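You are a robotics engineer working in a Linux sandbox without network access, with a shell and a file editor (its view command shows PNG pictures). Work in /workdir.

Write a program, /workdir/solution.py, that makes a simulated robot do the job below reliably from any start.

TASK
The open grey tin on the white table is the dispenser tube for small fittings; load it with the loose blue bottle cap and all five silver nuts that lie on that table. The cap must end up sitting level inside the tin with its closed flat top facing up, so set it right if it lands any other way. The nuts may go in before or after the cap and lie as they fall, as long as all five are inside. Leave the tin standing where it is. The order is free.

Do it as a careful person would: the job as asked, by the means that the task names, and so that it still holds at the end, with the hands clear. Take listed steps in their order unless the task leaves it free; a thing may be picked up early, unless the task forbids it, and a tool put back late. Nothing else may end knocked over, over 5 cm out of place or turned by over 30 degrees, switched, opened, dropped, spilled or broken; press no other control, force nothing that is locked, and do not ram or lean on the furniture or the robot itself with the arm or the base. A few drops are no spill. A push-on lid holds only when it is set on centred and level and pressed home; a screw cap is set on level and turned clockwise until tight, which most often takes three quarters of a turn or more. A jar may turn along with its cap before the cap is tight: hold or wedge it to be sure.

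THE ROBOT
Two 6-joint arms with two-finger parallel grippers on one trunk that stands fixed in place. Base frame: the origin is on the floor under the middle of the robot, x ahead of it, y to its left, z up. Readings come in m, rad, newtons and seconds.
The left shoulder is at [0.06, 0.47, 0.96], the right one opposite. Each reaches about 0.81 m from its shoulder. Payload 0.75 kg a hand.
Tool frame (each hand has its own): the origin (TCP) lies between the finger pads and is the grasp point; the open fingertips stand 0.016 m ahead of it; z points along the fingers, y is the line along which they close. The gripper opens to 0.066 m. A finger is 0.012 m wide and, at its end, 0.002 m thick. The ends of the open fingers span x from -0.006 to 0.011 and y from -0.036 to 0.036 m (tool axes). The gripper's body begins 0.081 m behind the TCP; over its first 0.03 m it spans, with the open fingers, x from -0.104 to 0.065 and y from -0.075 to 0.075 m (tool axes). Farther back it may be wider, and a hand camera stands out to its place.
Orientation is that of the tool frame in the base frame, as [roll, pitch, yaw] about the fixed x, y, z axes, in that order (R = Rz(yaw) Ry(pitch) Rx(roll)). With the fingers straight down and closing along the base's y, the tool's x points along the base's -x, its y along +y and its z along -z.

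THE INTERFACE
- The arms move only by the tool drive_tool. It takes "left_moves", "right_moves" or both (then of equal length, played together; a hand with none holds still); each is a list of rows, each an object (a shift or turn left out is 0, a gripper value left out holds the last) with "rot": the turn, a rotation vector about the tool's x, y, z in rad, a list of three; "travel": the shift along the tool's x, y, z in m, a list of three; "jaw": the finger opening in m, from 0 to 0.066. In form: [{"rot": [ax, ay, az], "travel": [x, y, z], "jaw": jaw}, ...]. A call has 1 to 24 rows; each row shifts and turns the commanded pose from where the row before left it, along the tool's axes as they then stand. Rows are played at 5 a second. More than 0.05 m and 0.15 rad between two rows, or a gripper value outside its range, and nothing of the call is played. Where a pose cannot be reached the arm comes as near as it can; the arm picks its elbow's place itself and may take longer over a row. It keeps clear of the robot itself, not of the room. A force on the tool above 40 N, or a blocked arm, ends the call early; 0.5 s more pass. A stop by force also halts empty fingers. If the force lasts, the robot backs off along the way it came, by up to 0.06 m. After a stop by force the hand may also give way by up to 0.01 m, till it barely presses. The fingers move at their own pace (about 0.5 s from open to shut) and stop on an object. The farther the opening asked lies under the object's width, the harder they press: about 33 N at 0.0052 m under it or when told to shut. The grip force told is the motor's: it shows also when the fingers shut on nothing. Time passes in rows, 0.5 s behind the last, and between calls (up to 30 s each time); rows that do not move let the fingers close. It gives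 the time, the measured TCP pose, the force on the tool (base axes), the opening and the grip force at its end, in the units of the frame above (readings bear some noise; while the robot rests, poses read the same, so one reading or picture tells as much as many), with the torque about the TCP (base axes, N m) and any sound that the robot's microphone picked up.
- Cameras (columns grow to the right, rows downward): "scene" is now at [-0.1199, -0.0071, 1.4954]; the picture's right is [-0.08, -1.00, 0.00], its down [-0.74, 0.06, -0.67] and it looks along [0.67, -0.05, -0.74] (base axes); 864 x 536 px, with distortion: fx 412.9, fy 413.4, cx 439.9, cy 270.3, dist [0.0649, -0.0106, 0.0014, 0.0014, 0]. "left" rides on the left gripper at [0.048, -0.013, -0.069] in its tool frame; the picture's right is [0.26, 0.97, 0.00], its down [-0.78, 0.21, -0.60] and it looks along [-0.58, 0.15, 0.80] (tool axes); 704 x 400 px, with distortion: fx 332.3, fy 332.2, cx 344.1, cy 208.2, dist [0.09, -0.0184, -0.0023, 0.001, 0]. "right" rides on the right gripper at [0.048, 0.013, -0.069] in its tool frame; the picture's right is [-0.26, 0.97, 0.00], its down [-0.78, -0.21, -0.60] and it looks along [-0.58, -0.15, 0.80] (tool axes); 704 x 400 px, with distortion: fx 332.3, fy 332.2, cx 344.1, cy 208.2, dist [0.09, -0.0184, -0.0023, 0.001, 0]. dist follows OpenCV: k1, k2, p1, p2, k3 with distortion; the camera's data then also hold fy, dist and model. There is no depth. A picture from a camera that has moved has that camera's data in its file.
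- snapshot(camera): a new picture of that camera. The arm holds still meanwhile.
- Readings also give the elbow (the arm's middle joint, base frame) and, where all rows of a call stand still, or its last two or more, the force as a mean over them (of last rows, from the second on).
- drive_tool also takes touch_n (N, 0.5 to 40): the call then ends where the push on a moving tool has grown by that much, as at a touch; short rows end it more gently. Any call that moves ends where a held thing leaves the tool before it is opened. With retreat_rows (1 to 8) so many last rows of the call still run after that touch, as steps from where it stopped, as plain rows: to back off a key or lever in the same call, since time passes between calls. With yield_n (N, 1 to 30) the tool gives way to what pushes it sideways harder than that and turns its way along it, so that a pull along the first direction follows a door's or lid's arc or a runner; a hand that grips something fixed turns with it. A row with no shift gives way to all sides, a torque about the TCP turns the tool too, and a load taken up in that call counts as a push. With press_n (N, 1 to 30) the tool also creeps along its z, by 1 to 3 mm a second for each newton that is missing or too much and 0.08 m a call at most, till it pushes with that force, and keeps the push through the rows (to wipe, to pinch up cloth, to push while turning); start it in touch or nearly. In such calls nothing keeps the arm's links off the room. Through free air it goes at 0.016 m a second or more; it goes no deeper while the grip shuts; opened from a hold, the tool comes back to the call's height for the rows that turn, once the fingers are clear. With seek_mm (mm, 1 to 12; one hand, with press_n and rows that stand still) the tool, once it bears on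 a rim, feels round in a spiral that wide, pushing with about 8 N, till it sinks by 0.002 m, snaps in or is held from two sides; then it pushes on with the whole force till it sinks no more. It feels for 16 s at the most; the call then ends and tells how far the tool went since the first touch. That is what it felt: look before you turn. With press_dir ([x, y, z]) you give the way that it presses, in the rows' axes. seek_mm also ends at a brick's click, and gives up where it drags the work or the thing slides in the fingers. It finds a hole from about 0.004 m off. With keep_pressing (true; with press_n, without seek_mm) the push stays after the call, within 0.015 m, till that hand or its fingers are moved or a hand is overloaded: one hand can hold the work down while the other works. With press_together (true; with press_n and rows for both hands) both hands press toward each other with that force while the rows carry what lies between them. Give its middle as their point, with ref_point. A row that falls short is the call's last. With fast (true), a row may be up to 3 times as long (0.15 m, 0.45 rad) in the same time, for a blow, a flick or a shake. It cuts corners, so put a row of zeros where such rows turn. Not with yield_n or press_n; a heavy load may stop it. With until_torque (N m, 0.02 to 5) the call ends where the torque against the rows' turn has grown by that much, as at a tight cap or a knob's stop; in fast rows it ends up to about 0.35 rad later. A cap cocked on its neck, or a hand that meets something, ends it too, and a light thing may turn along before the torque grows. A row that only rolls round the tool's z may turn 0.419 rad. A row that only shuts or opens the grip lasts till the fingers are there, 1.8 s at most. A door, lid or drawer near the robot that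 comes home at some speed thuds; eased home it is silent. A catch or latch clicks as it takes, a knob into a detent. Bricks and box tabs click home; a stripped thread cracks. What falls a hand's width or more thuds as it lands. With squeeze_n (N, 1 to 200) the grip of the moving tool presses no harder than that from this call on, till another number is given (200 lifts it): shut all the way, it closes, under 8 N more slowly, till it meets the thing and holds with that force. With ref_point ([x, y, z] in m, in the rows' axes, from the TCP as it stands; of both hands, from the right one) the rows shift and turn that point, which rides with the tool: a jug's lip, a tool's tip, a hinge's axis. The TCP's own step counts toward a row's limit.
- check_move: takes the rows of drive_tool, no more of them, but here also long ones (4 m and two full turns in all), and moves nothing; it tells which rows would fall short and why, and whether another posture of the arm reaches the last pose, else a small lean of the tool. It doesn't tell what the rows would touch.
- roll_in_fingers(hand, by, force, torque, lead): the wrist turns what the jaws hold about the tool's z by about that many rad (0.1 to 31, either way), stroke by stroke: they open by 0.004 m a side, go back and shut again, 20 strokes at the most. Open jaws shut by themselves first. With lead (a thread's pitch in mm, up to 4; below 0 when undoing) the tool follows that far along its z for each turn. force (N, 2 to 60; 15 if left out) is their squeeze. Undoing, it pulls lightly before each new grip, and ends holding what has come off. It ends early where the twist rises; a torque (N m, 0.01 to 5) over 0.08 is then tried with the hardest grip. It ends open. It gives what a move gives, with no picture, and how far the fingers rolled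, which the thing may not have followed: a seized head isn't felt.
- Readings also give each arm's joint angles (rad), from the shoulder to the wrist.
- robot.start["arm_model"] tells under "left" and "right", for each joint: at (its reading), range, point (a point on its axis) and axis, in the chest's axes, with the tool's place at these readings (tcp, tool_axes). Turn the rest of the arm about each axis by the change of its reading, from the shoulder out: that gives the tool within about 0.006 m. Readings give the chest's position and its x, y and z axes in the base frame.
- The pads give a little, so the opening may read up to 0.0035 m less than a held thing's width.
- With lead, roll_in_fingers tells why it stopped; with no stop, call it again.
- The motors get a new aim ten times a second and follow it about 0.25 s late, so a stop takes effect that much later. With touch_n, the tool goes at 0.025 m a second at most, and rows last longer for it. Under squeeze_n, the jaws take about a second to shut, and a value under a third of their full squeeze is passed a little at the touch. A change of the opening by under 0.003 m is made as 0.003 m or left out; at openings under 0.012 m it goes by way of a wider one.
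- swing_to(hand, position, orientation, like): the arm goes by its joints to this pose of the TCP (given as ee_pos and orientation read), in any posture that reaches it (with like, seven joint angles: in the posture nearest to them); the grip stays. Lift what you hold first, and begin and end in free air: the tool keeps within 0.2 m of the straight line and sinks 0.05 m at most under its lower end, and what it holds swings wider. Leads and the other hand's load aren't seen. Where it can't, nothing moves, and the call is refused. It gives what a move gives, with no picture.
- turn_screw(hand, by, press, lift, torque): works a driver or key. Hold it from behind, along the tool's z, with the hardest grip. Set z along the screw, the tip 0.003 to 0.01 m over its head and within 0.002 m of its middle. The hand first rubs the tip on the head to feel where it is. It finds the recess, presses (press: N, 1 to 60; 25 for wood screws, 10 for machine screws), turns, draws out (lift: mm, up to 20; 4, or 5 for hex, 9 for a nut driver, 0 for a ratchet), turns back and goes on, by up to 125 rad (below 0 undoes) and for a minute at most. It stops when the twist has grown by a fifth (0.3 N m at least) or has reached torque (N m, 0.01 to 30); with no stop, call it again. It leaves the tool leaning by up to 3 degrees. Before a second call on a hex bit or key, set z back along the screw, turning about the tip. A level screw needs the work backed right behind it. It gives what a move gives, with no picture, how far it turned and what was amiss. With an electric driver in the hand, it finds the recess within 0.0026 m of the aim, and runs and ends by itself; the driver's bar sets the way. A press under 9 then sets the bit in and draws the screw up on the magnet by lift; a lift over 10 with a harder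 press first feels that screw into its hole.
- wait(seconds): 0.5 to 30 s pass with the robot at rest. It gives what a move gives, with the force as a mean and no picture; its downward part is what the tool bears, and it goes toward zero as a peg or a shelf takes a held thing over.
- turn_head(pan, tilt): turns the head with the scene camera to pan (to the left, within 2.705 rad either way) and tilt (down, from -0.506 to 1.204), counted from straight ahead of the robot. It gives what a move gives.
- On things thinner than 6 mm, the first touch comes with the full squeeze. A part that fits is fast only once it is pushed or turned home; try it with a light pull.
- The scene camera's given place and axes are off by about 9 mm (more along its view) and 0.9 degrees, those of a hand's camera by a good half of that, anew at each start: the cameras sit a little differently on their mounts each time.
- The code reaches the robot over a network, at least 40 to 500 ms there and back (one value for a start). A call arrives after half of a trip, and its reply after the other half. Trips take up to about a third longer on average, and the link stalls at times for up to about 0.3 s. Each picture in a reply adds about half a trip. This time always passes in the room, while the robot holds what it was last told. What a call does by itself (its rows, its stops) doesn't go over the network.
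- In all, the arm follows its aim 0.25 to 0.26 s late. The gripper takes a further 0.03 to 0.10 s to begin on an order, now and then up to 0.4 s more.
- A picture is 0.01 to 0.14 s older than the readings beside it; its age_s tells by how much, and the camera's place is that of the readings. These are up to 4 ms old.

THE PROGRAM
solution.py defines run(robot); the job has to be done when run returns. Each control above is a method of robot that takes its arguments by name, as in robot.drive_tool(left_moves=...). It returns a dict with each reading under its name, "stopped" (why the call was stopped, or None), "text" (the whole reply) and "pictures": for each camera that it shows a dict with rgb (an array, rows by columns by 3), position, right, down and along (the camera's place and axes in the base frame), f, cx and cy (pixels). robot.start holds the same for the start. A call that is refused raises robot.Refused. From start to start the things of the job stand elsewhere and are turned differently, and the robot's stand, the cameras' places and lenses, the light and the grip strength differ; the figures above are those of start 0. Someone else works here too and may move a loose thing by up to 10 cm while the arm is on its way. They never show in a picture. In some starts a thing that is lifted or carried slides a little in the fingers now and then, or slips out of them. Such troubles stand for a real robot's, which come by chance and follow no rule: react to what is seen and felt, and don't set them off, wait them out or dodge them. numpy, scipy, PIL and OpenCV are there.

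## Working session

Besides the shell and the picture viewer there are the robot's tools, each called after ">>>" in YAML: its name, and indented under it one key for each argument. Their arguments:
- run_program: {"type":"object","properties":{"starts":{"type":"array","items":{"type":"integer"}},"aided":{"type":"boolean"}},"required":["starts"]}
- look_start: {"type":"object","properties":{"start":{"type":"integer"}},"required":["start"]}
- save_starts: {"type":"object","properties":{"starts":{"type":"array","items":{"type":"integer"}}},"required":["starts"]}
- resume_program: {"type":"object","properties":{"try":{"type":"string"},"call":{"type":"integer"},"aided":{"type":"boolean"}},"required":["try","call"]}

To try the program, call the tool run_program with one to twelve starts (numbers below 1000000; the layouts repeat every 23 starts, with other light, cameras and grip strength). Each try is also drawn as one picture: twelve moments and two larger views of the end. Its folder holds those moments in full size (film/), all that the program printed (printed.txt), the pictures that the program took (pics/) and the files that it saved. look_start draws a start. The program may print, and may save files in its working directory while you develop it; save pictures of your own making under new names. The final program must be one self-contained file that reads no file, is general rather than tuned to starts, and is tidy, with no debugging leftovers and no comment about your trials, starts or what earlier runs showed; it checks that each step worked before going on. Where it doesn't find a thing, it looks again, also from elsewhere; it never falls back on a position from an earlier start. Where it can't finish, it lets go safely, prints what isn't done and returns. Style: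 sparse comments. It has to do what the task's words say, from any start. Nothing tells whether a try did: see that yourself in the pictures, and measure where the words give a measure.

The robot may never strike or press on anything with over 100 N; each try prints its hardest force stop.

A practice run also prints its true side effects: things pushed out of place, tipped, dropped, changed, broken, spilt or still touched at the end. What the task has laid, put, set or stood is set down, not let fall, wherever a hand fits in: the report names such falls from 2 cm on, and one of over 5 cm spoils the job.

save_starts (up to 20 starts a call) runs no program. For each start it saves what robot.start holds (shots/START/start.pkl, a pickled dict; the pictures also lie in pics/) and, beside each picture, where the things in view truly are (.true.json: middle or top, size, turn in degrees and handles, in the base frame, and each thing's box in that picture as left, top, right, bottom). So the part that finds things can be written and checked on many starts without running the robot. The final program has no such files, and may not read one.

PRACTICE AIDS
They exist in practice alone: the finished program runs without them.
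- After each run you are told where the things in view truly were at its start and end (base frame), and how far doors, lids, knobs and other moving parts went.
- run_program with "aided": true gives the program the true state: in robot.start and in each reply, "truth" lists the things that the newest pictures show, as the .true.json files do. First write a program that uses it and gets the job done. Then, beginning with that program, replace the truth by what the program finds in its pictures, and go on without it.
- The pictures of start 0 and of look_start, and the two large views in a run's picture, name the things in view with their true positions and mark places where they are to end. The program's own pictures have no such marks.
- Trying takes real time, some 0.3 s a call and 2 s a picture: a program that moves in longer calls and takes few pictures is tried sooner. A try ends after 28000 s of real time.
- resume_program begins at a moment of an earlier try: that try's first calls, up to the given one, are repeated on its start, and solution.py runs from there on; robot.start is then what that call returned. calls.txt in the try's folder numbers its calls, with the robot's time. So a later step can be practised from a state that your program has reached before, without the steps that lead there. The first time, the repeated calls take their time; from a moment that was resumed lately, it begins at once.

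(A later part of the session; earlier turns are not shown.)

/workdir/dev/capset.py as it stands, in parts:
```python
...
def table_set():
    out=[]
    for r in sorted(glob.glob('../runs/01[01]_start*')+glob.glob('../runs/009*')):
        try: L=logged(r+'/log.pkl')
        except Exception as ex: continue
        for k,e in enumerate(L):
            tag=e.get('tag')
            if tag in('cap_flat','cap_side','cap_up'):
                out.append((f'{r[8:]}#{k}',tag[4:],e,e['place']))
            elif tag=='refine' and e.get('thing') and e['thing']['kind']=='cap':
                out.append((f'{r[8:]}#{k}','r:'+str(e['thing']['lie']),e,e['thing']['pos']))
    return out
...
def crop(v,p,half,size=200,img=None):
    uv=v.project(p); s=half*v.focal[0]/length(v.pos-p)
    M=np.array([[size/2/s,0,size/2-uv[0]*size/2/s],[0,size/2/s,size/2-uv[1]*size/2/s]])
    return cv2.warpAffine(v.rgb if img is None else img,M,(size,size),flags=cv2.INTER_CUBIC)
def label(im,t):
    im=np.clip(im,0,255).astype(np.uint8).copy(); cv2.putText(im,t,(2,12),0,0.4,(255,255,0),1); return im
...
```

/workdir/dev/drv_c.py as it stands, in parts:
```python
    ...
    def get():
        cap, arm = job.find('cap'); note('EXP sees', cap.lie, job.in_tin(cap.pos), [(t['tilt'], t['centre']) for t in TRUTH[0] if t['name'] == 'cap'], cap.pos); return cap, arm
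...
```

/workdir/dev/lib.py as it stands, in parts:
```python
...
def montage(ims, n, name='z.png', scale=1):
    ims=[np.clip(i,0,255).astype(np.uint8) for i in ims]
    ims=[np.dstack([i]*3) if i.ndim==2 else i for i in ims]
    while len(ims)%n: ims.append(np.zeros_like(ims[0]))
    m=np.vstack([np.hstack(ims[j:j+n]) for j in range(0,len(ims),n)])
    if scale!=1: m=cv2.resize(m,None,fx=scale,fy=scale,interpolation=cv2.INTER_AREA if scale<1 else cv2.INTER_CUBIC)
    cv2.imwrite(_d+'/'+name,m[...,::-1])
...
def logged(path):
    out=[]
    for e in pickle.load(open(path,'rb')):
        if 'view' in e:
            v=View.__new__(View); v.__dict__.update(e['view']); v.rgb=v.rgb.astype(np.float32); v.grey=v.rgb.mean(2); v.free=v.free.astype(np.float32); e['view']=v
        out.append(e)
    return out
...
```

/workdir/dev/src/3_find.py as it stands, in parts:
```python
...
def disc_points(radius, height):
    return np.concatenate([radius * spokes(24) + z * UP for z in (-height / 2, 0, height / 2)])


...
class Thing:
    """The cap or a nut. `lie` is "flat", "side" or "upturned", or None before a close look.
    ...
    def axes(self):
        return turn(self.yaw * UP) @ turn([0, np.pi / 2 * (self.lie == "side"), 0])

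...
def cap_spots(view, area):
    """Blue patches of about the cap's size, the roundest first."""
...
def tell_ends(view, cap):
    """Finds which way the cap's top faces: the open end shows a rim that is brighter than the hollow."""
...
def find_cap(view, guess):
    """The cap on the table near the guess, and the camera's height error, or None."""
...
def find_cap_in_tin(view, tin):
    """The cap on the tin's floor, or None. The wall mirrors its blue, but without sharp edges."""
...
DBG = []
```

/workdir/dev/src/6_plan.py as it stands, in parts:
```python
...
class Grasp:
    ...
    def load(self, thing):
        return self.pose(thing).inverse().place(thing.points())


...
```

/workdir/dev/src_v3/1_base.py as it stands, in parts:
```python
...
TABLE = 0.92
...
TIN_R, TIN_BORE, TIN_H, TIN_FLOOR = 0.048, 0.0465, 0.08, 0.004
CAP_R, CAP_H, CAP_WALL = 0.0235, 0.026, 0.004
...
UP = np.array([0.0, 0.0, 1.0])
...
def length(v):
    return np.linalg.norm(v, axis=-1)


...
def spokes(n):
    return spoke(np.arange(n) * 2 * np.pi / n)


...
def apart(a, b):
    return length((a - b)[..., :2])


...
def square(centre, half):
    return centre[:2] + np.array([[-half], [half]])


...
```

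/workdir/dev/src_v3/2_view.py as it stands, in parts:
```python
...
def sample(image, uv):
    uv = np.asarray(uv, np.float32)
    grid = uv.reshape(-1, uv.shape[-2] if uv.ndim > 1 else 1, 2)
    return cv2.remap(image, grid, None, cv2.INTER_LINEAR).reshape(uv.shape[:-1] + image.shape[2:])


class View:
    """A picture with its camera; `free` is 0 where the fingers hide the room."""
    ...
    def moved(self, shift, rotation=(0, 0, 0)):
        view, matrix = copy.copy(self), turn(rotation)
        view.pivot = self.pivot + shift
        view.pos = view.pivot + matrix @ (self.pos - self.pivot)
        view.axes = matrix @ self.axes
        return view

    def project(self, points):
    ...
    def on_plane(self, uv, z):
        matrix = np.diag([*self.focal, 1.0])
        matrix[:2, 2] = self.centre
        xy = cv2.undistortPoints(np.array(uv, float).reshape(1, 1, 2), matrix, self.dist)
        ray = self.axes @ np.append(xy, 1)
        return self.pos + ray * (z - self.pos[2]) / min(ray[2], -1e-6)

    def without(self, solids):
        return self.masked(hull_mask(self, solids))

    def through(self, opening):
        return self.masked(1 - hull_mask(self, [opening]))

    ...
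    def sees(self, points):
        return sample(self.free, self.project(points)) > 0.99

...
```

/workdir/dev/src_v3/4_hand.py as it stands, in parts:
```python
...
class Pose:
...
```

>>> run_program:
  starts: [142,145,148,156]
  aided: true

```text
start 142: the program ran to its end; ended at 397 s after 284 calls; force stops 0; side effects: none; picture: runs/015_start142/film.png
truly, at the start (base frame, m): cap middle [0.49, 0.035, 0.933], turned -90.0 degrees; tin top [0.359, -0.109, 0.924], turned 3.0 degrees; nut middle [0.372, 0.122, 0.924], turned -137.0 degrees; spares tin middle [0.359, -0.109, 0.96], turned 3.0 degrees; nut middle [0.529, -0.19, 0.924], turned 128.0 degrees; nut middle [0.401, -0.241, 0.924], turned -138.0 degrees; nut middle [0.341, -0.012, 0.924], turned 36.0 degrees; nut middle [0.563, -0.336, 0.924], turned -153.0 degrees
truly, at the end (base frame, m): cap middle [0.356, -0.11, 0.937], turned 62.0 degrees; nut middle [0.379, -0.136, 0.928], turned -24.0 degrees; spares tin middle [0.359, -0.109, 0.96], turned 3.0 degrees; nut middle [0.355, -0.13, 0.958], turned 159.0 degrees; nut middle [0.365, -0.112, 0.954], turned -132.0 degrees; nut middle [0.381, -0.131, 0.94], turned -166.0 degrees; nut middle [0.35, -0.105, 0.954], turned -131.0 degrees; square adapter plate middle [0.623, -0.502, 0.929], turned -92.0 degrees
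truly, parts that move: front dock contact block slides from 0 (shut) to 3 (open) mm: -0 at the start, -0 to -0 on the way, -0 at the end; corner dock lock pin slides from 0 (shut) to 26 (open) mm: 0 at the start, 0 to 0 on the way, 0 at the end; corner dock contact block slides from 0 (shut) to 3 (open) mm: 2 at the start, 2 to 2 on the way, 2 at the end; front dock lock pin slides from 0 (shut) to 26 (open) mm: 0 at the start, 0 to 0 on the way, 0 at the end
The cap sits top up in the tin, and all the nuts are in.

start 145: the program ran to its end; ended at 273 s after 204 calls; force stops 0; side effects: bottle/cap was dropped, not set down; picture: runs/015_start145/film.png
truly, at the start (base frame, m): cap middle [0.44, 0.039, 0.933], turned -90.0 degrees; tin top [0.358, -0.113, 0.924], turned -178.0 degrees; nut middle [0.381, 0.043, 0.924], turned -109.0 degrees; spares tin middle [0.358, -0.113, 0.96], turned -178.0 degrees; nut middle [0.442, -0.161, 0.924], turned -39.0 degrees; nut middle [0.33, -0.284, 0.924], turned -136.0 degrees; nut middle [0.389, -0.021, 0.924], turned 68.0 degrees; nut middle [0.501, -0.304, 0.924], turned 36.0 degrees
truly, at the end (base frame, m): cap middle [0.351, -0.099, 0.937], turned 8.0 degrees; nut middle [0.365, -0.146, 0.928], turned -5.0 degrees; spares tin middle [0.356, -0.114, 0.96], turned -177.0 degrees; nut middle [0.348, -0.118, 0.954], turned -136.0 degrees; nut middle [0.362, -0.143, 0.936], turned 135.0 degrees; nut middle [0.336, -0.138, 0.932], turned -5.0 degrees; square adapter plate middle [0.573, -0.498, 0.929], turned -92.0 degrees; front dock contact block middle [0.56, -0.69, 0.984], slid to -0.0 (shut 0.0, open 0.003); front dock lock pin middle [0.542, -0.78, 0.985], slid to 0.0 (shut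 0.0, open 0.026)
truly, parts that move: front dock contact block slides from 0 (shut) to 3 (open) mm: -0 at the start, -0 to -0 on the way, -0 at the end; front dock lock pin slides from 0 (shut) to 26 (open) mm: 0 at the start, 0 to 0 on the way, 0 at the end; corner dock lock pin slides from 0 (shut) to 26 (open) mm: 0 at the start, 0 to 0 on the way, 0 at the end; corner dock contact block slides from 0 (shut) to 3 (open) mm: 2 at the start, 2 to 2 on the way, 2 at the end
The cap sits top up in the tin, and all the nuts are in.

start 148: the program ran to its end; ended at 347 s after 276 calls; force stops 0; side effects: none; picture: runs/015_start148/film.png
truly, at the start (base frame, m): cap middle [0.44, 0.039, 0.933], turned -90.0 degrees; tin top [0.4, -0.128, 0.924], turned -40.0 degrees; nut middle [0.362, -0.018, 0.924], turned 100.0 degrees; spares tin middle [0.4, -0.128, 0.96], turned -40.0 degrees; nut middle [0.305, -0.16, 0.924], turned -11.0 degrees; nut middle [0.352, -0.235, 0.924], turned 152.0 degrees; nut middle [0.293, 0.0, 0.924], turned -172.0 degrees; nut middle [0.335, -0.282, 0.924], turned 112.0 degrees
truly, at the end (base frame, m): spares tin middle [0.4, -0.128, 0.96], turned -39.0 degrees; nut middle [0.407, -0.127, 0.954], turned 166.0 degrees; nut middle [0.401, -0.141, 0.958], turned 166.0 degrees; square adapter plate middle [0.573, -0.498, 0.929], turned -92.0 degrees; front dock contact block middle [0.56, -0.74, 0.984], slid to -0.0 (shut 0.0, open 0.003)
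truly, parts that move: front dock contact block slides from 0 (shut) to 3 (open) mm: -0 at the start, -0 to -0 on the way, -0 at the end; corner dock lock pin slides from 0 (shut) to 26 (open) mm: 0 at the start, 0 to 0 on the way, 0 at the end; corner dock contact block slides from 0 (shut) to 3 (open) mm: 2 at the start, 2 to 2 on the way, 2 at the end
The cap sits top up in the tin, and all the nuts are in.

start 156: the program ran to its end; ended at 327 s after 243 calls; force stops 0; side effects: none; picture: runs/015_start156/film.png
truly, at the start (base frame, m): cap middle [0.44, 0.258, 0.933], turned -90.0 degrees; nut middle [0.467, 0.199, 0.924], turned 86.0 degrees; spares tin middle [0.321, 0.129, 0.96], turned -101.0 degrees; nut middle [0.296, -0.016, 0.924], turned 36.0 degrees; nut middle [0.441, 0.048, 0.924], turned -127.0 degrees; nut middle [0.294, 0.228, 0.924], turned 175.0 degrees; nut middle [0.451, -0.138, 0.924], turned 128.0 degrees; front dock contact block middle [0.56, -0.69, 0.984], slid to -0.0 (shut 0.0, open 0.003); square adapter plate middle [0.573, -0.279, 0.929], turned -92.0 degrees; front dock lock pin middle [0.542, -0.78, 0.985], slid to 0.0 (shut 0.0, open 0.026)
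truly, at the end (base frame, m): cap middle [0.315, 0.128, 0.937], turned -43.0 degrees; tin top [0.319, 0.129, 0.924], turned -100.0 degrees; nut middle [0.325, 0.128, 0.954], turned 67.0 degrees; spares tin middle [0.319, 0.129, 0.96], turned -100.0 degrees; nut middle [0.307, 0.135, 0.954], turned 67.0 degrees; nut middle [0.311, 0.114, 0.958], turned -180.0 degrees; nut middle [0.321, 0.137, 0.962], turned -172.0 degrees; nut middle [0.324, 0.159, 0.932], turned -156.0 degrees; front dock contact block middle [0.56, -0.69, 0.984], slid to -0.0 (shut 0.0, open 0.003); square adapter plate middle [0.573, -0.279, 0.929], turned -92.0 degrees; front dock lock pin middle [0.542, -0.78, 0.985], slid to 0.0 (shut 0.0, open 0.026)
truly, parts that move: front dock contact block slides from 0 (shut) to 3 (open) mm: -0 at the start, -0 to -0 on the way, -0 at the end; front dock lock pin slides from 0 (shut) to 26 (open) mm: 0 at the start, 0 to 0 on the way, 0 at the end; corner dock lock pin slides from 0 (shut) to 26 (open) mm: 0 at the start, 0 to 0 on the way, 0 at the end; corner dock contact block slides from 0 (shut) to 3 (open) mm: 2 at the start, 2 to 2 on the way, 2 at the end
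The cap sits top up in the tin, and all the nuts are in.
```

```bash
cd /workdir/runs; for s in 142 145 148 156; do echo == $s; sed 's/array//g' 015_start$s/log.txt | grep -E "EXP|pick|grip|deliver|set down|TROUBLE|Error|Trouble|stopped|sound|'side'|in tin" | cut -c1-170 | uniq -c | head -48; done
```

```text
== 142
      1 EXP sees flat False [(0, [0.49, 0.035, 0.933])] [0.493 0.027 0.933]
      1  pick left cap upturned [0.493 0.027 0.933] pitch -35 to table
      1   grip 0.0462
      1   set down [0.397 0.183 0.944]
      1 inspect left [0.397 0.183] [('nut', 'side', ([0.428, 0.176]), 0.42), ('nut', 'side', ([0.315, 0.18 ]), 0.42), ('nut', 'side', ([0.431, 0.189]), 0.43), ('cap', 'side', ([0
      1 inspect left [0.402 0.187] [('cap', 'side', ([0.4  , 0.183]), 0.94)]
      1 EXP sees side False [(90, [0.405, 0.189, 0.944])] [0.4   0.183 0.944]
      1   grip 0.0252
      1   deliver left height 21 lean 40
      1 inspect right [ 0.402 -0.252] [('nut', 'flat', ([ 0.401, -0.249]), 0.94), ('nut', 'flat', ([ 0.528, -0.196]), 0.69), ('nut', 'side', ([ 0.307, -0.192]), 0.32)]
      1   grip 0.015
      1   set down [ 0.403 -0.251  0.923]
      1   grip 0.0153
      1   set down [ 0.533 -0.203  0.926]
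      1 EXP ======== real work
      1     in tin side 0.85 [np.float32(-0.03552437)]
      1 inspect right [ 0.357 -0.117] [('cap', 'side', ([ 0.364, -0.129]), 0.85)]
      1  pick right cap side [ 0.364 -0.129  0.948] pitch -9 to table
      1   grip 0.0252
      1   set down [ 0.497 -0.417  0.945]
      1 inspect right [ 0.497 -0.417] [('nut', 'flat', ([ 0.56 , -0.344]), 0.72), ('nut', 'side', ([ 0.531, -0.422]), 0.36), ('cap', 'side', ([ 0.506, -0.413]), 0.95)]
      1 inspect right [ 0.506 -0.413] [('nut', 'flat', ([ 0.561, -0.343]), 0.79), ('cap', 'side', ([ 0.508, -0.414]), 0.96)]
      1  pick right cap side [ 0.508 -0.414  0.944] pitch -0 to table
      1   grip 0.0452
      1   set down [ 0.477 -0.337  0.945]
      1 inspect right [ 0.477 -0.337] [('nut', 'flat', ([ 0.561, -0.343]), 0.78), ('nut', 'side', ([ 0.495, -0.352]), 0.47), ('cap', 'side', ([ 0.476, -0.335]), 0.95)]
      1 inspect right [ 0.476 -0.335] [('nut', 'flat', ([ 0.562, -0.343]), 0.95), ('cap', 'side', ([ 0.478, -0.335]), 0.98)]
      1  pick right cap side [ 0.478 -0.335  0.944] pitch 35 to table
      1   grip 0.0452
      1   set down [ 0.457 -0.297  0.94 ]
      1  pick right cap flat [ 0.455 -0.297  0.933] pitch -0 into tin
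      1   grip 0.0456
      1   deliver right height 30 lean 0
      1     in tin flat 0.83 [np.float32(-0.036196947)]
      1  pick right nut flat [ 0.397 -0.249  0.924] pitch -0 into tin
      1   grip 0.0153
      1   deliver right height 52 lean 0
      1 inspect right [ 0.561 -0.342] [('nut', 'flat', ([ 0.562, -0.344]), 0.75), ('nut', 'side', ([ 0.571, -0.452]), 0.44)]
      1  pick right nut flat [ 0.562 -0.344  0.924] pitch -0 into tin
      1   grip 0.0153
      1   deliver right height 52 lean 0
      1  pick right nut flat [ 0.53  -0.197  0.924] pitch 5 into tin
      1   grip 0.0153
      1   deliver right height 52 lean 0
      1  pick left nut flat [0.351 0.046 0.924] pitch -0 into tin
      1   grip 0.0153
      1   deliver left height 54 lean 40
      1  pick left nut flat [ 0.342 -0.017  0.924] pitch 10 into tin
== 145
      1 EXP sees flat False [(0, [0.44, 0.039, 0.933])] [0.433 0.021 0.933]
      1  pick left cap upturned [0.433 0.021 0.933] pitch -35 to table
      1   grip 0.0459
      1   set down [0.365 0.151 0.945]
      1 inspect left [0.365 0.151] [('nut', 'side', ([0.397, 0.156]), 0.47), ('nut', 'side', ([0.394, 0.17 ]), 0.48), ('cap', 'side', ([0.373, 0.16 ]), 0.97)]
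      1 inspect left [0.373 0.16 ] [('cap', 'side', ([0.375, 0.159]), 0.96)]
      1 EXP sees side False [(90, [0.39, 0.178, 0.944])] [0.375 0.159 0.944]
      1   grip 0.045
      1   deliver left height 46 lean 45
      1   grip 0.0152
      1   set down [0.37  0.03  0.924]
      1   grip 0.0152
      1   set down [ 0.375 -0.04   0.924]
      1 EXP ======== real work
      1     in tin flat 0.91 [np.float32(0.020132542)]
      1  pick left nut flat [ 0.376 -0.039  0.924] pitch 25 into tin
      1   grip 0.0152
      1   deliver left height 52 lean 40
      1  pick left nut flat [0.37  0.034 0.924] pitch 5 into tin
      1   grip 0.0152
      1   deliver left height 54 lean 40
      1 inspect right [ 0.32  -0.303] [('nut', 'flat', ([ 0.314, -0.298]), 0.97), ('nut', 'side', ([ 0.417, -0.165]), 0.49)]
      1  pick right nut flat [ 0.314 -0.298  0.924] pitch -0 into tin
      1   grip 0.0155
      1   deliver right height 52 lean 0
      1 inspect right [ 0.492 -0.324] [('nut', 'flat', ([ 0.484, -0.312]), 0.78), ('nut', 'side', ([ 0.51 , -0.442]), 0.37)]
      1  pick right nut flat [ 0.484 -0.312  0.924] pitch -0 into tin
      1   grip 0.0155
      1   deliver right height 52 lean 0
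      1  pick right nut flat [ 0.425 -0.171  0.924] pitch -0 into tin
      1   grip 0.0152
      1   deliver right height 52 lean 0
== 148
      1 EXP sees flat False [(0, [0.44, 0.039, 0.933])] [0.439 0.046 0.933]
      1  pick right cap upturned [0.439 0.046 0.933] pitch 50 to table
      1   grip 0.0452
      1   set down [ 0.457 -0.283  0.944]
      1 inspect right [ 0.457 -0.283] [('cap', 'side', ([ 0.462, -0.279]), 0.96)]
      1 inspect right [ 0.462 -0.279] [('cap', 'side', ([ 0.462, -0.279]), 0.97)]
      1 EXP sees side False [(90, [0.462, -0.285, 0.944])] [ 0.462 -0.279  0.944]
      1  pick right cap side [ 0.462 -0.279  0.944] pitch -10 to table
      1   grip 0.0452
      1   set down [ 0.457 -0.283  0.943]
      1 EXP sees upturned False [(180, [0.455, -0.29, 0.933])] [ 0.454 -0.284  0.933]
      1  pick right cap flat [ 0.454 -0.284  0.933] pitch -0 into tin
      1   grip 0.0452
      1   deliver right height 29 lean 0
      1   grip 0.0152
      1   set down [ 0.349 -0.228  0.925]
      1 inspect right [ 0.333 -0.276] [('nut', 'flat', ([ 0.332, -0.276]), 0.98), ('nut', 'flat', ([ 0.348, -0.229]), 0.88), ('nut', 'side', ([ 0.253, -0.235]), 0.4)]
      1   grip 0.0152
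      1   set down [ 0.333 -0.277  0.923]
      1 EXP ======== real work
      1     in tin flat 0.77 [np.float32(0.28435707)]
      1  pick right cap upturned [ 0.395 -0.124  0.937] pitch -0 to table
      1   grip 0.0065
      1   set down [ 0.457 -0.283  0.934]
      1  pick right cap upturned [ 0.457 -0.278  0.933] pitch -35 to table
      1   grip 0.0448
      1   set down [ 0.457 -0.283  0.945]
      1 inspect right [ 0.457 -0.283] [('nut', 'side', ([ 0.453, -0.292]), 0.39), ('cap', 'side', ([ 0.46 , -0.277]), 0.97)]
      1 inspect right [ 0.46  -0.277] [('cap', 'side', ([ 0.46 , -0.276]), 0.97)]
      1  pick right cap side [ 0.46  -0.276  0.944] pitch -20 to table
      1   grip 0.0452
      1   set down [ 0.477 -0.363  0.94 ]
      1  pick right cap flat [ 0.478 -0.366  0.933] pitch -0 into tin
      1   grip 0.046
      1   deliver right height 29 lean 0
      1     in tin flat 0.81 [np.float32(-0.037757874)]
      1  pick right nut flat [ 0.346 -0.23   0.924] pitch -0 into tin
      1   grip 0.0152
      1   deliver right height 52 lean 0
      1 inspect right [ 0.331 -0.278] [('nut', 'flat', ([ 0.332, -0.276]), 0.97), ('nut', 'side', ([ 0.252, -0.234]), 0.44)]
      1  pick right nut flat [ 0.332 -0.276  0.924] pitch -0 into tin
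      1   grip 0.0152
      1   deliver right height 52 lean 0
      1 inspect right [0.292 0.006] [('nut', 'flat', ([0.29 , 0.005]), 0.83), ('nut', 'flat', ([ 0.36 , -0.013]), 0.78), ('nut', 'side', ([0.247, 0.088]), 0.32)]
      1  pick right nut flat [0.29  0.005 0.924] pitch -0 into tin
      1   grip 0.0152
      1   deliver right height 52 lean 0
      1  pick right nut flat [ 0.36  -0.013  0.924] pitch 5 into tin
== 156
      1 EXP sees flat False [(0, [0.44, 0.258, 0.933])] [0.452 0.252 0.933]
      1  pick left cap upturned [0.452 0.252 0.933] pitch -35 to table
      1   grip 0.0448
      1   set down [0.49  0.381 0.945]
      1 inspect left [0.49  0.381] [('nut', 'side', ([0.531, 0.376]), 0.4), ('cap', 'side', ([0.498, 0.373]), 0.95)]
      1 inspect left [0.498 0.373] [('cap', 'side', ([0.5  , 0.373]), 0.96)]
      1 EXP sees side False [(90, [0.484, 0.378, 0.944])] [0.5   0.373 0.944]
      1   grip 0.0462
      1   deliver left height 29 lean 0
      1   grip 0.0151
      1   set down [ 0.304 -0.021  0.925]
      1   grip 0.0151
      1   set down [ 0.459 -0.142  0.925]
      1 EXP ======== real work
      1     in tin side 0.84 [np.float32(0.097676516)]
      1 inspect left [0.33  0.121] [('cap', 'side', ([0.325, 0.126]), 0.84)]
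      1  pick left cap side [0.325 0.126 0.948] pitch 1 to table
      1   grip 0.0257
      1   set down [0.49  0.381 0.945]
      1 inspect left [0.49  0.381] [('nut', 'side', ([0.524, 0.384]), 0.38), ('cap', 'side', ([0.492, 0.383]), 0.94)]
      1 inspect left [0.492 0.383] [('cap', 'side', ([0.493, 0.383]), 0.95)]
      1  pick left cap side [0.493 0.383 0.944] pitch -40 to table
      1   grip 0.0451
      1   set down [0.45  0.261 0.934]
      1  pick left cap flat [0.447 0.256 0.933] pitch -0 into tin
      1   grip 0.0459
      1   deliver left height 29 lean 0
      1     in tin flat 0.87 [np.float32(-0.052615166)]
      1  pick left nut flat [0.48  0.192 0.924] pitch -0 into tin
      1   grip 0.0154
      1   deliver left height 52 lean 0
      1  pick left nut flat [ 0.306 -0.024  0.924] pitch 5 into tin
      1   grip 0.0154
      1   deliver left height 52 lean 0
      1  pick right nut flat [ 0.459 -0.145  0.924] pitch -0 into tin
      1   grip 0.0154
      1   deliver right height 55 lean 40
      1  pick left nut flat [0.304 0.221 0.924] pitch -0 into tin
      1   grip 0.0151
      1   deliver left height 52 lean 0
      1  pick left nut flat [0.454 0.039 0.924] pitch 10 into tin
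      1   grip 0.0151
      1   deliver left height 52 lean 0
```

```bash
cd /workdir/runs; for d in 01[0235]_start*; do echo -n "$d: "; grep -E "deliver" $d/log.txt | awk '{printf "%s/%s/%s ", substr($2,1,1),$4,$6}'; echo; done; cd ../dev; python - <<'E'
from lib import *
L=logged('../runs/015_start145/log.pkl')
for k,e in enumerate(L[:16]):
    print(k,e['tag'],e['side'],[(t['name'],t.get('centre'),t.get('tilt')) for t in e['truth'] or [] if t['name'] in('cap','spares tin')])
E
```

```text
010_start1: l/33/20 l/45/18 l/45/15 r/45/12 r/45/18 r/45/12 
010_start10: r/46/35 r/45/0 r/45/0 r/45/0 r/45/0 r/45/0 
010_start16: l/43/40 r/52/45 r/51/45 r/50/45 l/47/43 r/47/42 
010_start2: l/32/15 r/47/40 r/47/40 r/45/38 l/45/5 r/45/38 
010_start4: r/33/30 r/45/0 r/45/0 l/47/42 r/45/0 r/45/0 r/45/0 
010_start7: r/37/30 l/48/42 r/45/0 r/45/0 l/52/42 r/45/0 r/45/0 
012_start121: l/36/30 l/45/30 r/45/28 r/45/25 r/45/28 r/45/25 
012_start123: l/40/35 
012_start126: l/32/0 l/45/2 l/45/0 l/45/5 l/45/0 l/45/0 
012_start127: l/34/25 l/45/28 r/45/18 r/45/12 l/45/25 r/45/12 
012_start129: l/30/15 r/45/38 r/45/38 r/45/35 l/45/13 l/45/15 
012_start130: l/36/30 l/45/28 r/45/32 l/45/28 r/45/32 r/45/30 
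013_start123: l/39/35 l/52/33 l/52/30 r/52/20 r/52/23 r/52/18 
013_start131: l/42/40 l/53/40 r/57/43 r/57/43 r/57/43 l/55/40 r/52/40 
013_start132: l/37/30 l/52/28 r/52/33 r/52/33 r/52/35 l/52/28 
013_start133: l/28/0 l/52/0 r/54/40 l/52/0 l/52/0 l/52/0 
013_start134: l/30/15 l/52/12 l/52/8 r/52/12 r/52/18 r/52/12 
013_start135: r/52/23 r/52/23 r/52/20 l/57/43 l/57/43 
013_start136: l/33/25 l/52/23 r/52/33 r/52/33 l/52/18 r/52/33 
013_start137: l/31/20 l/52/20 l/52/15 r/52/15 r/52/18 r/52/12 
015_start142: l/21/40 r/30/0 r/52/0 r/52/0 r/52/0 l/54/40 l/52/40 
015_start145: l/46/45 l/52/40 l/54/40 r/52/0 r/52/0 r/52/0 
015_start148: r/29/0 r/29/0 r/52/0 r/52/0 r/52/0 r/52/0 r/52/0 
015_start156: l/29/0 l/29/0 l/52/0 l/52/0 r/55/40 l/52/0 l/52/0 
0 calibrate right [('cap', [0.44, 0.039, 0.933], 0), ('spares tin', [0.358, -0.113, 0.96], 0)]
1 align right [('cap', [0.44, 0.039, 0.933], 0), ('spares tin', [0.358, -0.113, 0.96], 0)]
2 look_at_table right [('cap', [0.44, 0.039, 0.933], 0), ('spares tin', [0.358, -0.113, 0.96], 0)]
3 calibrate left [('cap', [0.44, 0.039, 0.933], 0), ('spares tin', [0.358, -0.113, 0.96], 0)]
4 calibrate left [('cap', [0.44, 0.039, 0.933], 0), ('spares tin', [0.358, -0.113, 0.96], 0)]
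5 align left [('cap', [0.44, 0.039, 0.933], 0), ('spares tin', [0.358, -0.113, 0.96], 0)]
6 refine left [('cap', [0.44, 0.039, 0.933], 0), ('spares tin', [0.358, -0.113, 0.96], 0)]
7 refine left [('cap', [0.44, 0.039, 0.933], 0), ('spares tin', [0.358, -0.113, 0.96], 0)]
8 look_at_table left [('cap', [0.39, 0.178, 0.944], 90), ('spares tin', [0.358, -0.113, 0.96], 0)]
9 look_at_table left [('cap', [0.39, 0.178, 0.944], 90), ('spares tin', [0.358, -0.113, 0.96], 0)]
10 refine left [('cap', [0.39, 0.178, 0.944], 90), ('spares tin', [0.358, -0.113, 0.96], 0)]
11 refine left [('cap', [0.39, 0.178, 0.944], 90), ('spares tin', [0.358, -0.113, 0.96], 0)]
12 align left [('cap', [0.357, -0.111, 1.04], 89), ('spares tin', [0.358, -0.113, 0.96], 0)]
13 release left [('cap', [0.366, -0.132, 0.989], 89), ('spares tin', [0.358, -0.113, 0.96], 0)]
14 look_at_table left [('cap', [0.351, -0.099, 0.937], 180), ('spares tin', [0.356, -0.114, 0.96], 0)]
15 refine left [('cap', [0.351, -0.099, 0.937], 180), ('spares tin', [0.356, -0.114, 0.96], 0)]
```

```bash
cd /workdir/dev; cat > q7.py <<'E'
from capset import *
import sys
for r in sorted(glob.glob('../runs/01[35]_start*')):
    L=pickle.load(open(r+'/log.pkl','rb')); row=[]
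    for k,e in enumerate(L):
        if e['tag']!='release': continue
        P=Pose(**e['pose']); tin=[t for t in e['truth'] if t['name']=='spares tin']
        c=[t for t in e['truth'] if t['name'] in('nut','cap') and 'centre' in t and t['centre'][2]>0.955]
        if not c: row.append('?'); continue
        t=max(c,key=lambda t:t['centre'][2])
        off=apart(np.array(t['centre']),np.array(tin[0]['centre']))*1000 if tin else -1
        row.append('%s z%.0f r%.0f'%(t['name'][0],1000*(t['centre'][2]-TABLE),off))
    print(r[8:],row)
L=logged('../runs/015_start145/log.pkl'); ims=[]
for k,e in enumerate(L):
    if e['tag']=='look_into_tin':
        print(k,[(t['name'],t.get('centre'),t.get('tilt')) for t in e['truth'] or [] if t['name'] in('cap',)])
        c=crop(e['view'],e['tin']+0.05*UP,0.07,420); ims+=[c,np.clip(c/255,0,1)**0.5*255]
montage(ims,2)
E
python q7.py
```

```text
013_start123 ['c z54 r20', 'n z58 r27', 'n z57 r13', 'n z57 r9', 'n z58 r21', 'n z57 r3']
013_start131 ['c z55 r15', 'n z59 r29', 'n z63 r28', 'n z63 r26', 'n z62 r30']
013_start132 ['c z56 r19', 'n z59 r22', 'n z60 r22', 'n z59 r19', 'n z60 r25', 'n z57 r19']
013_start133 ['c z45 r4', 'n z53 r8', 'n z64 r28', 'n z55 r8', 'n z60 r12', 'n z55 r10']
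013_start134 ['c z43 r11', 'n z58 r13', 'n z53 r7', 'n z59 r7', 'n z58 r19', 'n z57 r5']
013_start135 ['n z57 r21', 'n z58 r16', 'n z60 r9', 'n z66 r27', 'n z63 r27']
013_start136 ['c z50 r19', 'n z60 r19', 'n z58 r25', 'n z58 r22', 'n z60 r11', 'n z59 r20']
013_start137 ['c z45 r13', 'n z58 r19', 'n z57 r2', 'n z55 r7', 'n z55 r22', 'n z55 r4']
015_start142 ['c z47 r13', 'c z45 r2', 'n z54 r8', 'n z55 r9', 'n z53 r9', 'n z63 r25', 'n z63 r23']
015_start145 ['c z69 r21', 'n z64 r29', 'n z65 r26', 'n z55 r9', 'n z56 r9', 'n z56 r9']
015_start148 ['c z44 r3', 'c z46 r1', 'n z55 r7', 'n z58 r10', 'n z54 r10', 'n z56 r8', 'n z57 r10']
015_start156 ['c z55 r6', 'c z46 r4', 'n z53 r6', 'n z56 r12', 'n z62 r27', 'n z59 r8', 'n z56 r11']
21 [('cap', [0.351, -0.099, 0.937], 180)]
```

View /workdir/dev/z.png

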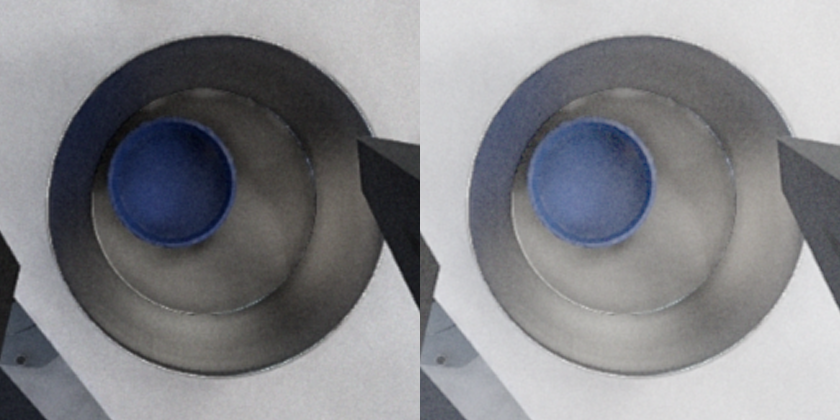

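```bash
cd /workdir/dev; cat c2.py | head -40; cat > q8.py <<'E'
from capset import *
import lib
lib.note=lambda *a:None
out=[]
def keep(name,where,v,cap,truth):
    uv=v.project(cap.pos); s=int(0.045*v.focal[0]/length(v.pos-cap.pos))+8
    x0,y0=int(max(uv[0]-s,0)),int(max(uv[1]-s,0))
    w=copy.copy(v); w.rgb=v.rgb[y0:int(uv[1])+s,x0:int(uv[0])+s].copy(); w.grey=w.rgb.mean(2); w.free=v.free[y0:int(uv[1])+s,x0:int(uv[0])+s].copy(); w.centre=v.centre-[x0,y0]
    out.append(dict(name=name,where=where,v=vars(w),cap=vars(cap),truth=truth))
for r in sorted(glob.glob('../runs/01[0-5]_start*')):
    try: L=logged(r+'/log.pkl')
    except Exception: continue
    for k,e in enumerate(L):
        tag=e.get('tag'); t=[t for t in e.get('truth') or [] if t['name']=='cap']
        name=f'{r[8:]}#{k}'
        tilt=t[0]['tilt'] if t else {'tin_up':180,'cap_up':180,'cap_flat':0}.get(tag)
        intin=tag in('look_into_tin','tin_up') or (tag=='inspect' and L[k-1].get('tag')=='align' and L[k-1].get('caller')=='inspect')
        if intin:
            if tilt is None and tag=='inspect': tilt=0
            c=find_cap_in_tin(e['view'],e['tin'])
            if c and c.lie!='side' and tilt in(0,180): keep(name,'tin',e['view'].through(e['tin']+TIN_H*UP+TIN_BORE*spokes(48)),replace(c,lie='flat'),tilt)
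        elif tag in('look_at_table','cap_up','cap_flat') and tilt is not None:
            v=e['view']
            if e.get('tin') is not None: v=v.without([e['tin']+TIN_H/2*UP+disc_points(TIN_R,TIN_H)])
            for s in cap_spots(v,square(v.on_plane(v.centre,TABLE),0.16)):
                f=find_cap(v,s)
                if not f: continue
                c=f[0]; seen=v.moved(f[1]*UP)
                if c.lie!='side': keep(name,'table',seen,replace(c,lie='flat'),tilt)
                elif t: keep(name,'side',seen,c,t[0])
pickle.dump(out,open('q8.pkl','wb')); print(len(out)); print([x['truth'] for x in out if x['where']=='side'][:3])
E
python q8.py
```

```text
from capset import *
import lib; lib.note=lambda *a: None
def ok(l,c): return c and c.lie=={'up':'upturned'}.get(l,l)
for n,l,e in tin_set():
    c=find_cap_in_tin(e['view'],e['tin'])
    print(l,'%.2f/%.2f'%(DBG[0].score,DBG[1]), '' if ok(l,c) else 'WRONG '+n,end='; ')
print()
for n,l,e,p in table_set():
    g=Thing(**e['thing']) if l.startswith('r:') else Thing('cap',p)
    f=find_cap(e['view'],g); c,share,hits,h,seen=DBG[:5]
    bad= not f or (not l.startswith('r:') and not ok(l,f[0]))
    if l=='side' and f and f[0].axes[:,2]@e['top']<0: print(n,'top wrong, facing %.2f'%abs(c.axes[:,2]@unit(seen.pos-c.pos)))
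    if bad or c.score<0.85 or share<0.7: print(n,l,c.lie,'%.2f %.2f %d h %.1f'%(c.score,share,hits,h*1000),(c.pos-p)*1000,'WRONG' if bad else '')
131
[{'name': 'cap', 'centre': [0.511, -0.027, 0.937], 'size': [0.047, 0.047, 0.026], 'yaw': -111.0, 'tilt': 0, 'foot_top_z': [0.924, 0.95]}, {'name': 'cap', 'centre': [0.437, 0.269, 0.944], 'size': [0.047, 0.047, 0.026], 'yaw': 31.0, 'tilt': 90, 'foot_top_z': [0.914, 0.973]}, {'name': 'cap', 'centre': [0.437, 0.269, 0.944], 'size': [0.047, 0.047, 0.026], 'yaw': 31.0, 'tilt': 90, 'foot_top_z': [0.914, 0.973]}]
```

```bash
cd /workdir/dev; cat > q9.py <<'E'
from capset import *
o=pickle.load(open('q8.pkl','rb')); ims=[]
R=np.arange(0.6,1.15,0.0125)
for x in o:
    v=View.__new__(View); v.__dict__.update(x['v']); x['v']=v; cap=x['cap']=Thing(**x['cap'])
    toward=np.sign(cap.axes[:,2]@(v.pos-cap.pos))
    face=cap.pos+(CAP_R*R[:,None,None]*spokes(64)+toward*CAP_H/2*UP)@cap.axes.T
    x['polar']=np.log(sample(cv2.GaussianBlur(v.rgb[...,2],(0,0),0.7),v.project(face))+10); x['seen']=v.sees(face[-8])
    tell_ends(v,cap); x['ridge']=DBG[-1]
S=[x for x in o if x['where']=='tin']; S.sort(key=lambda x:(x['truth'],x['ridge']))
print([(x['truth'],round(float(x['ridge']),2)) for x in S])
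for x in S[::1]:
    p=x['polar']; p=(p-np.median(p[:20],0))*300+128
    c=crop(x['v'],x['cap'].pos+0.013*UP,0.03,128); c=np.clip(c/255,0,1)**0.6*255
    ims.append(label(np.vstack([c,np.dstack([cv2.resize(p,(128,88))]*3)]),x['name'][-7:]+' %d %.2f'%(x['truth'],x['ridge'])))
montage(ims,11)
E
python q9.py
```

```text
[(0, -0.09), (0, -0.06), (0, -0.06), (0, -0.06), (0, -0.06), (0, -0.05), (0, -0.05), (0, -0.05), (0, -0.05), (0, -0.05), (0, -0.05), (0, -0.04), (0, -0.04), (0, -0.04), (0, -0.04), (0, -0.04), (0, -0.03), (0, -0.03), (0, -0.02), (0, -0.01), (0, 0.0), (0, 0.03), (180, 0.02), (180, 0.11), (180, 0.13), (180, 0.13), (180, 0.17), (180, 0.17), (180, 0.17), (180, 0.18), (180, 0.19), (180, 0.22), (180, 0.22), (180, 0.26), (180, 0.28), (180, 0.28), (180, 0.29), (180, 0.3), (180, 0.32), (180, 0.38), (180, 0.41)]
```

View /workdir/dev/z.png

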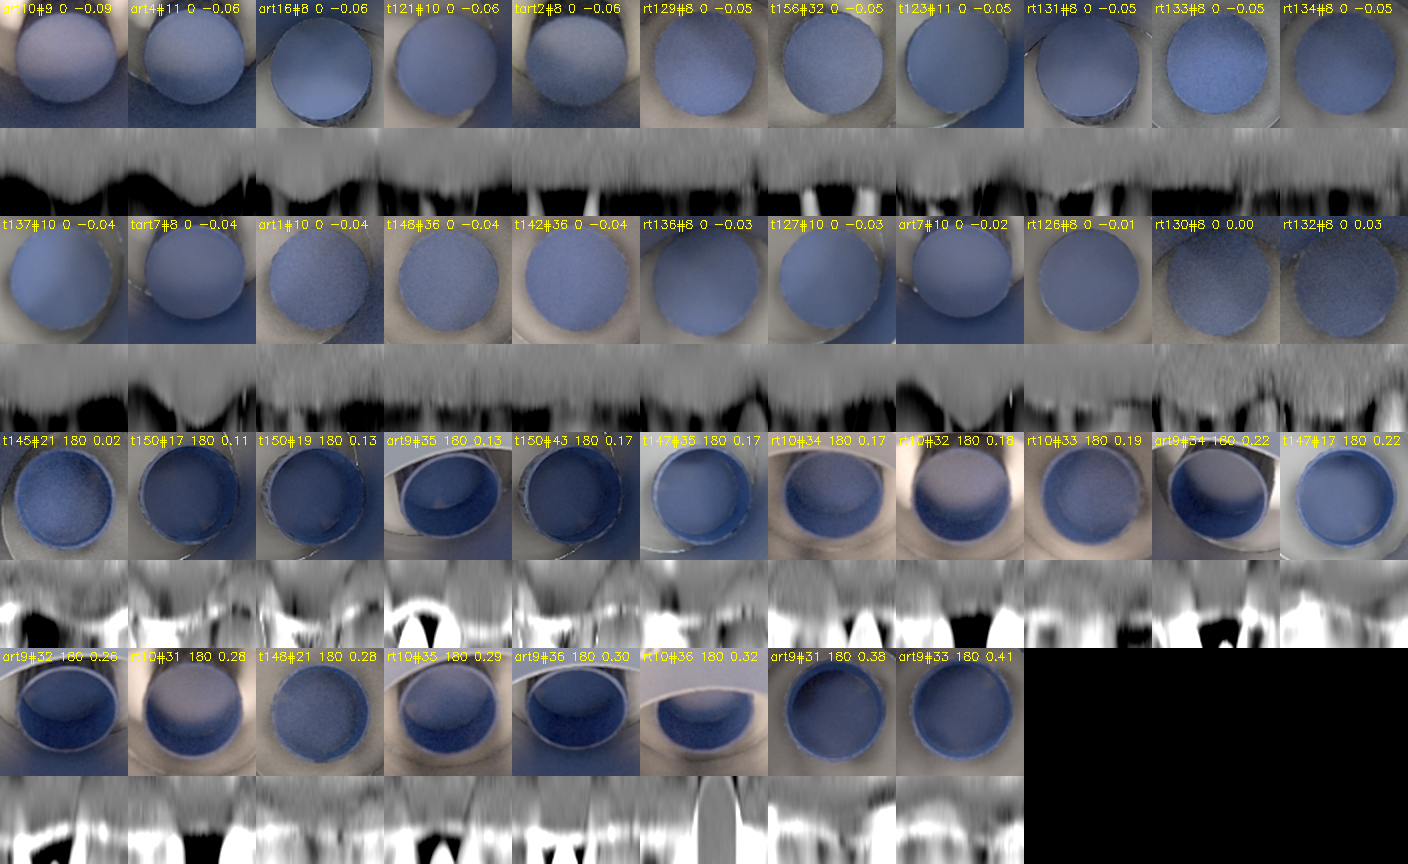

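```bash
cd /workdir/dev; cat > q10.py <<'E'
from capset import *
from scipy.ndimage import uniform_filter1d
o=pickle.load(open('q8.pkl','rb'))
for x in o:
    v=View.__new__(View); v.__dict__.update(x['v']); x['v']=v; cap=x['cap']=Thing(**x['cap'])
def feat(x,chan,lo,hi,sm,q,gap):
    v,cap=x['v'],x['cap']
    R=np.arange(lo,hi+1e-6,0.025)
    toward=np.sign(cap.axes[:,2]@(v.pos-cap.pos))
    face=cap.pos+(CAP_R*R[:,None,None]*spokes(96)+toward*CAP_H/2*UP)@cap.axes.T
    rgb=cv2.GaussianBlur(v.rgb,(0,0),0.7)
    im={'B':rgb[...,2],'BR':np.maximum(rgb[...,2]-rgb[...,0],0),'Bw':np.maximum(rgb[...,2]-0.5*rgb[...,0],0)}[chan]
    p=uniform_filter1d(np.log(sample(im,v.project(face))+10),sm,axis=1,mode='wrap')
    if gap=='peak':
        left=p-np.minimum.accumulate(p,0); right=p-np.minimum.accumulate(p[::-1],0)[::-1]
        r=np.minimum(left,right*3).max(0)
    else: r=(p-np.minimum.accumulate(p,0)).max(0)
    return np.percentile(r[v.sees(face[-1])],q)
S=[x for x in o if x['where']!='side']
res=[]
for chan in('B','BR','Bw'):
  for lo,hi in((0.75,0.95),(0.75,1.0),(0.8,1.0),(0.8,0.975),(0.75,1.05),(0.8,1.1)):
    for sm in(5,9):
      for q in(35,50):
        for gap in('rise','peak'):
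          f=np.array([feat(x,chan,lo,hi,sm,q,gap) for x in S]); up=np.array([x['truth']==180 for x in S]); tin=np.array([x['where']=='tin' for x in S])
          res.append((f[up].min()/(f[~up].max()+0.02),chan,lo,hi,sm,q,gap,f[up&tin].min(),f[up&~tin].min(),f[~up&tin].max(),f[~up&~tin].max()))
res.sort(reverse=True)
print(up.sum(),(~up).sum())
for r in res[:14]: print('%.2f'%r[0],r[1:7],np.round(r[7:],3).tolist())
E
python q10.py
```

```text
34 74
1.81 ('B', 0.8, 0.975, 5, 35, 'rise') [0.10599999874830246, 0.22499999403953552, 0.013000000268220901, 0.03799999877810478]
1.56 ('B', 0.75, 0.95, 5, 50, 'rise') [0.11699999868869781, 0.28200000524520874, 0.023000000044703484, 0.054999999701976776]
1.49 ('B', 0.75, 0.95, 9, 50, 'rise') [0.11299999803304672, 0.27399998903274536, 0.017000000923871994, 0.0560000017285347]
1.47 ('B', 0.8, 0.975, 9, 35, 'rise') [0.10000000149011612, 0.24199999868869781, 0.00800000037997961, 0.04800000041723251]
1.43 ('B', 0.75, 0.95, 5, 35, 'rise') [0.054999999701976776, 0.18000000715255737, 0.013000000268220901, 0.01899999938905239]
1.40 ('B', 0.75, 0.95, 9, 35, 'rise') [0.054999999701976776, 0.20100000500679016, 0.012000000104308128, 0.019999999552965164]
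1.14 ('Bw', 0.75, 0.95, 5, 50, 'rise') [0.08500000089406967, 0.1860000044107437, 0.01899999938905239, 0.05400000140070915]
1.07 ('B', 0.75, 1.0, 5, 50, 'rise') [0.23899999260902405, 0.4970000088214874, 0.028999999165534973, 0.20200000703334808]
1.07 ('B', 0.75, 1.0, 5, 35, 'rise') [0.14499999582767487, 0.3179999887943268, 0.01899999938905239, 0.11500000208616257]
1.06 ('B', 0.75, 1.0, 9, 50, 'rise') [0.23399999737739563, 0.48899999260902405, 0.02199999988079071, 0.20100000500679016]
1.03 ('B', 0.8, 1.0, 5, 50, 'rise') [0.22499999403953552, 0.42800000309944153, 0.02199999988079071, 0.20000000298023224]
0.99 ('B', 0.75, 1.0, 9, 35, 'rise') [0.13699999451637268, 0.3479999899864197, 0.014000000432133675, 0.11800000071525574]
0.97 ('Bw', 0.75, 0.95, 9, 50, 'rise') [0.07900000363588333, 0.1940000057220459, 0.014999999664723873, 0.061000000685453415]
0.97 ('B', 0.8, 1.0, 9, 50, 'rise') [0.210999995470047, 0.4269999861717224, 0.017999999225139618, 0.1979999989271164]
```

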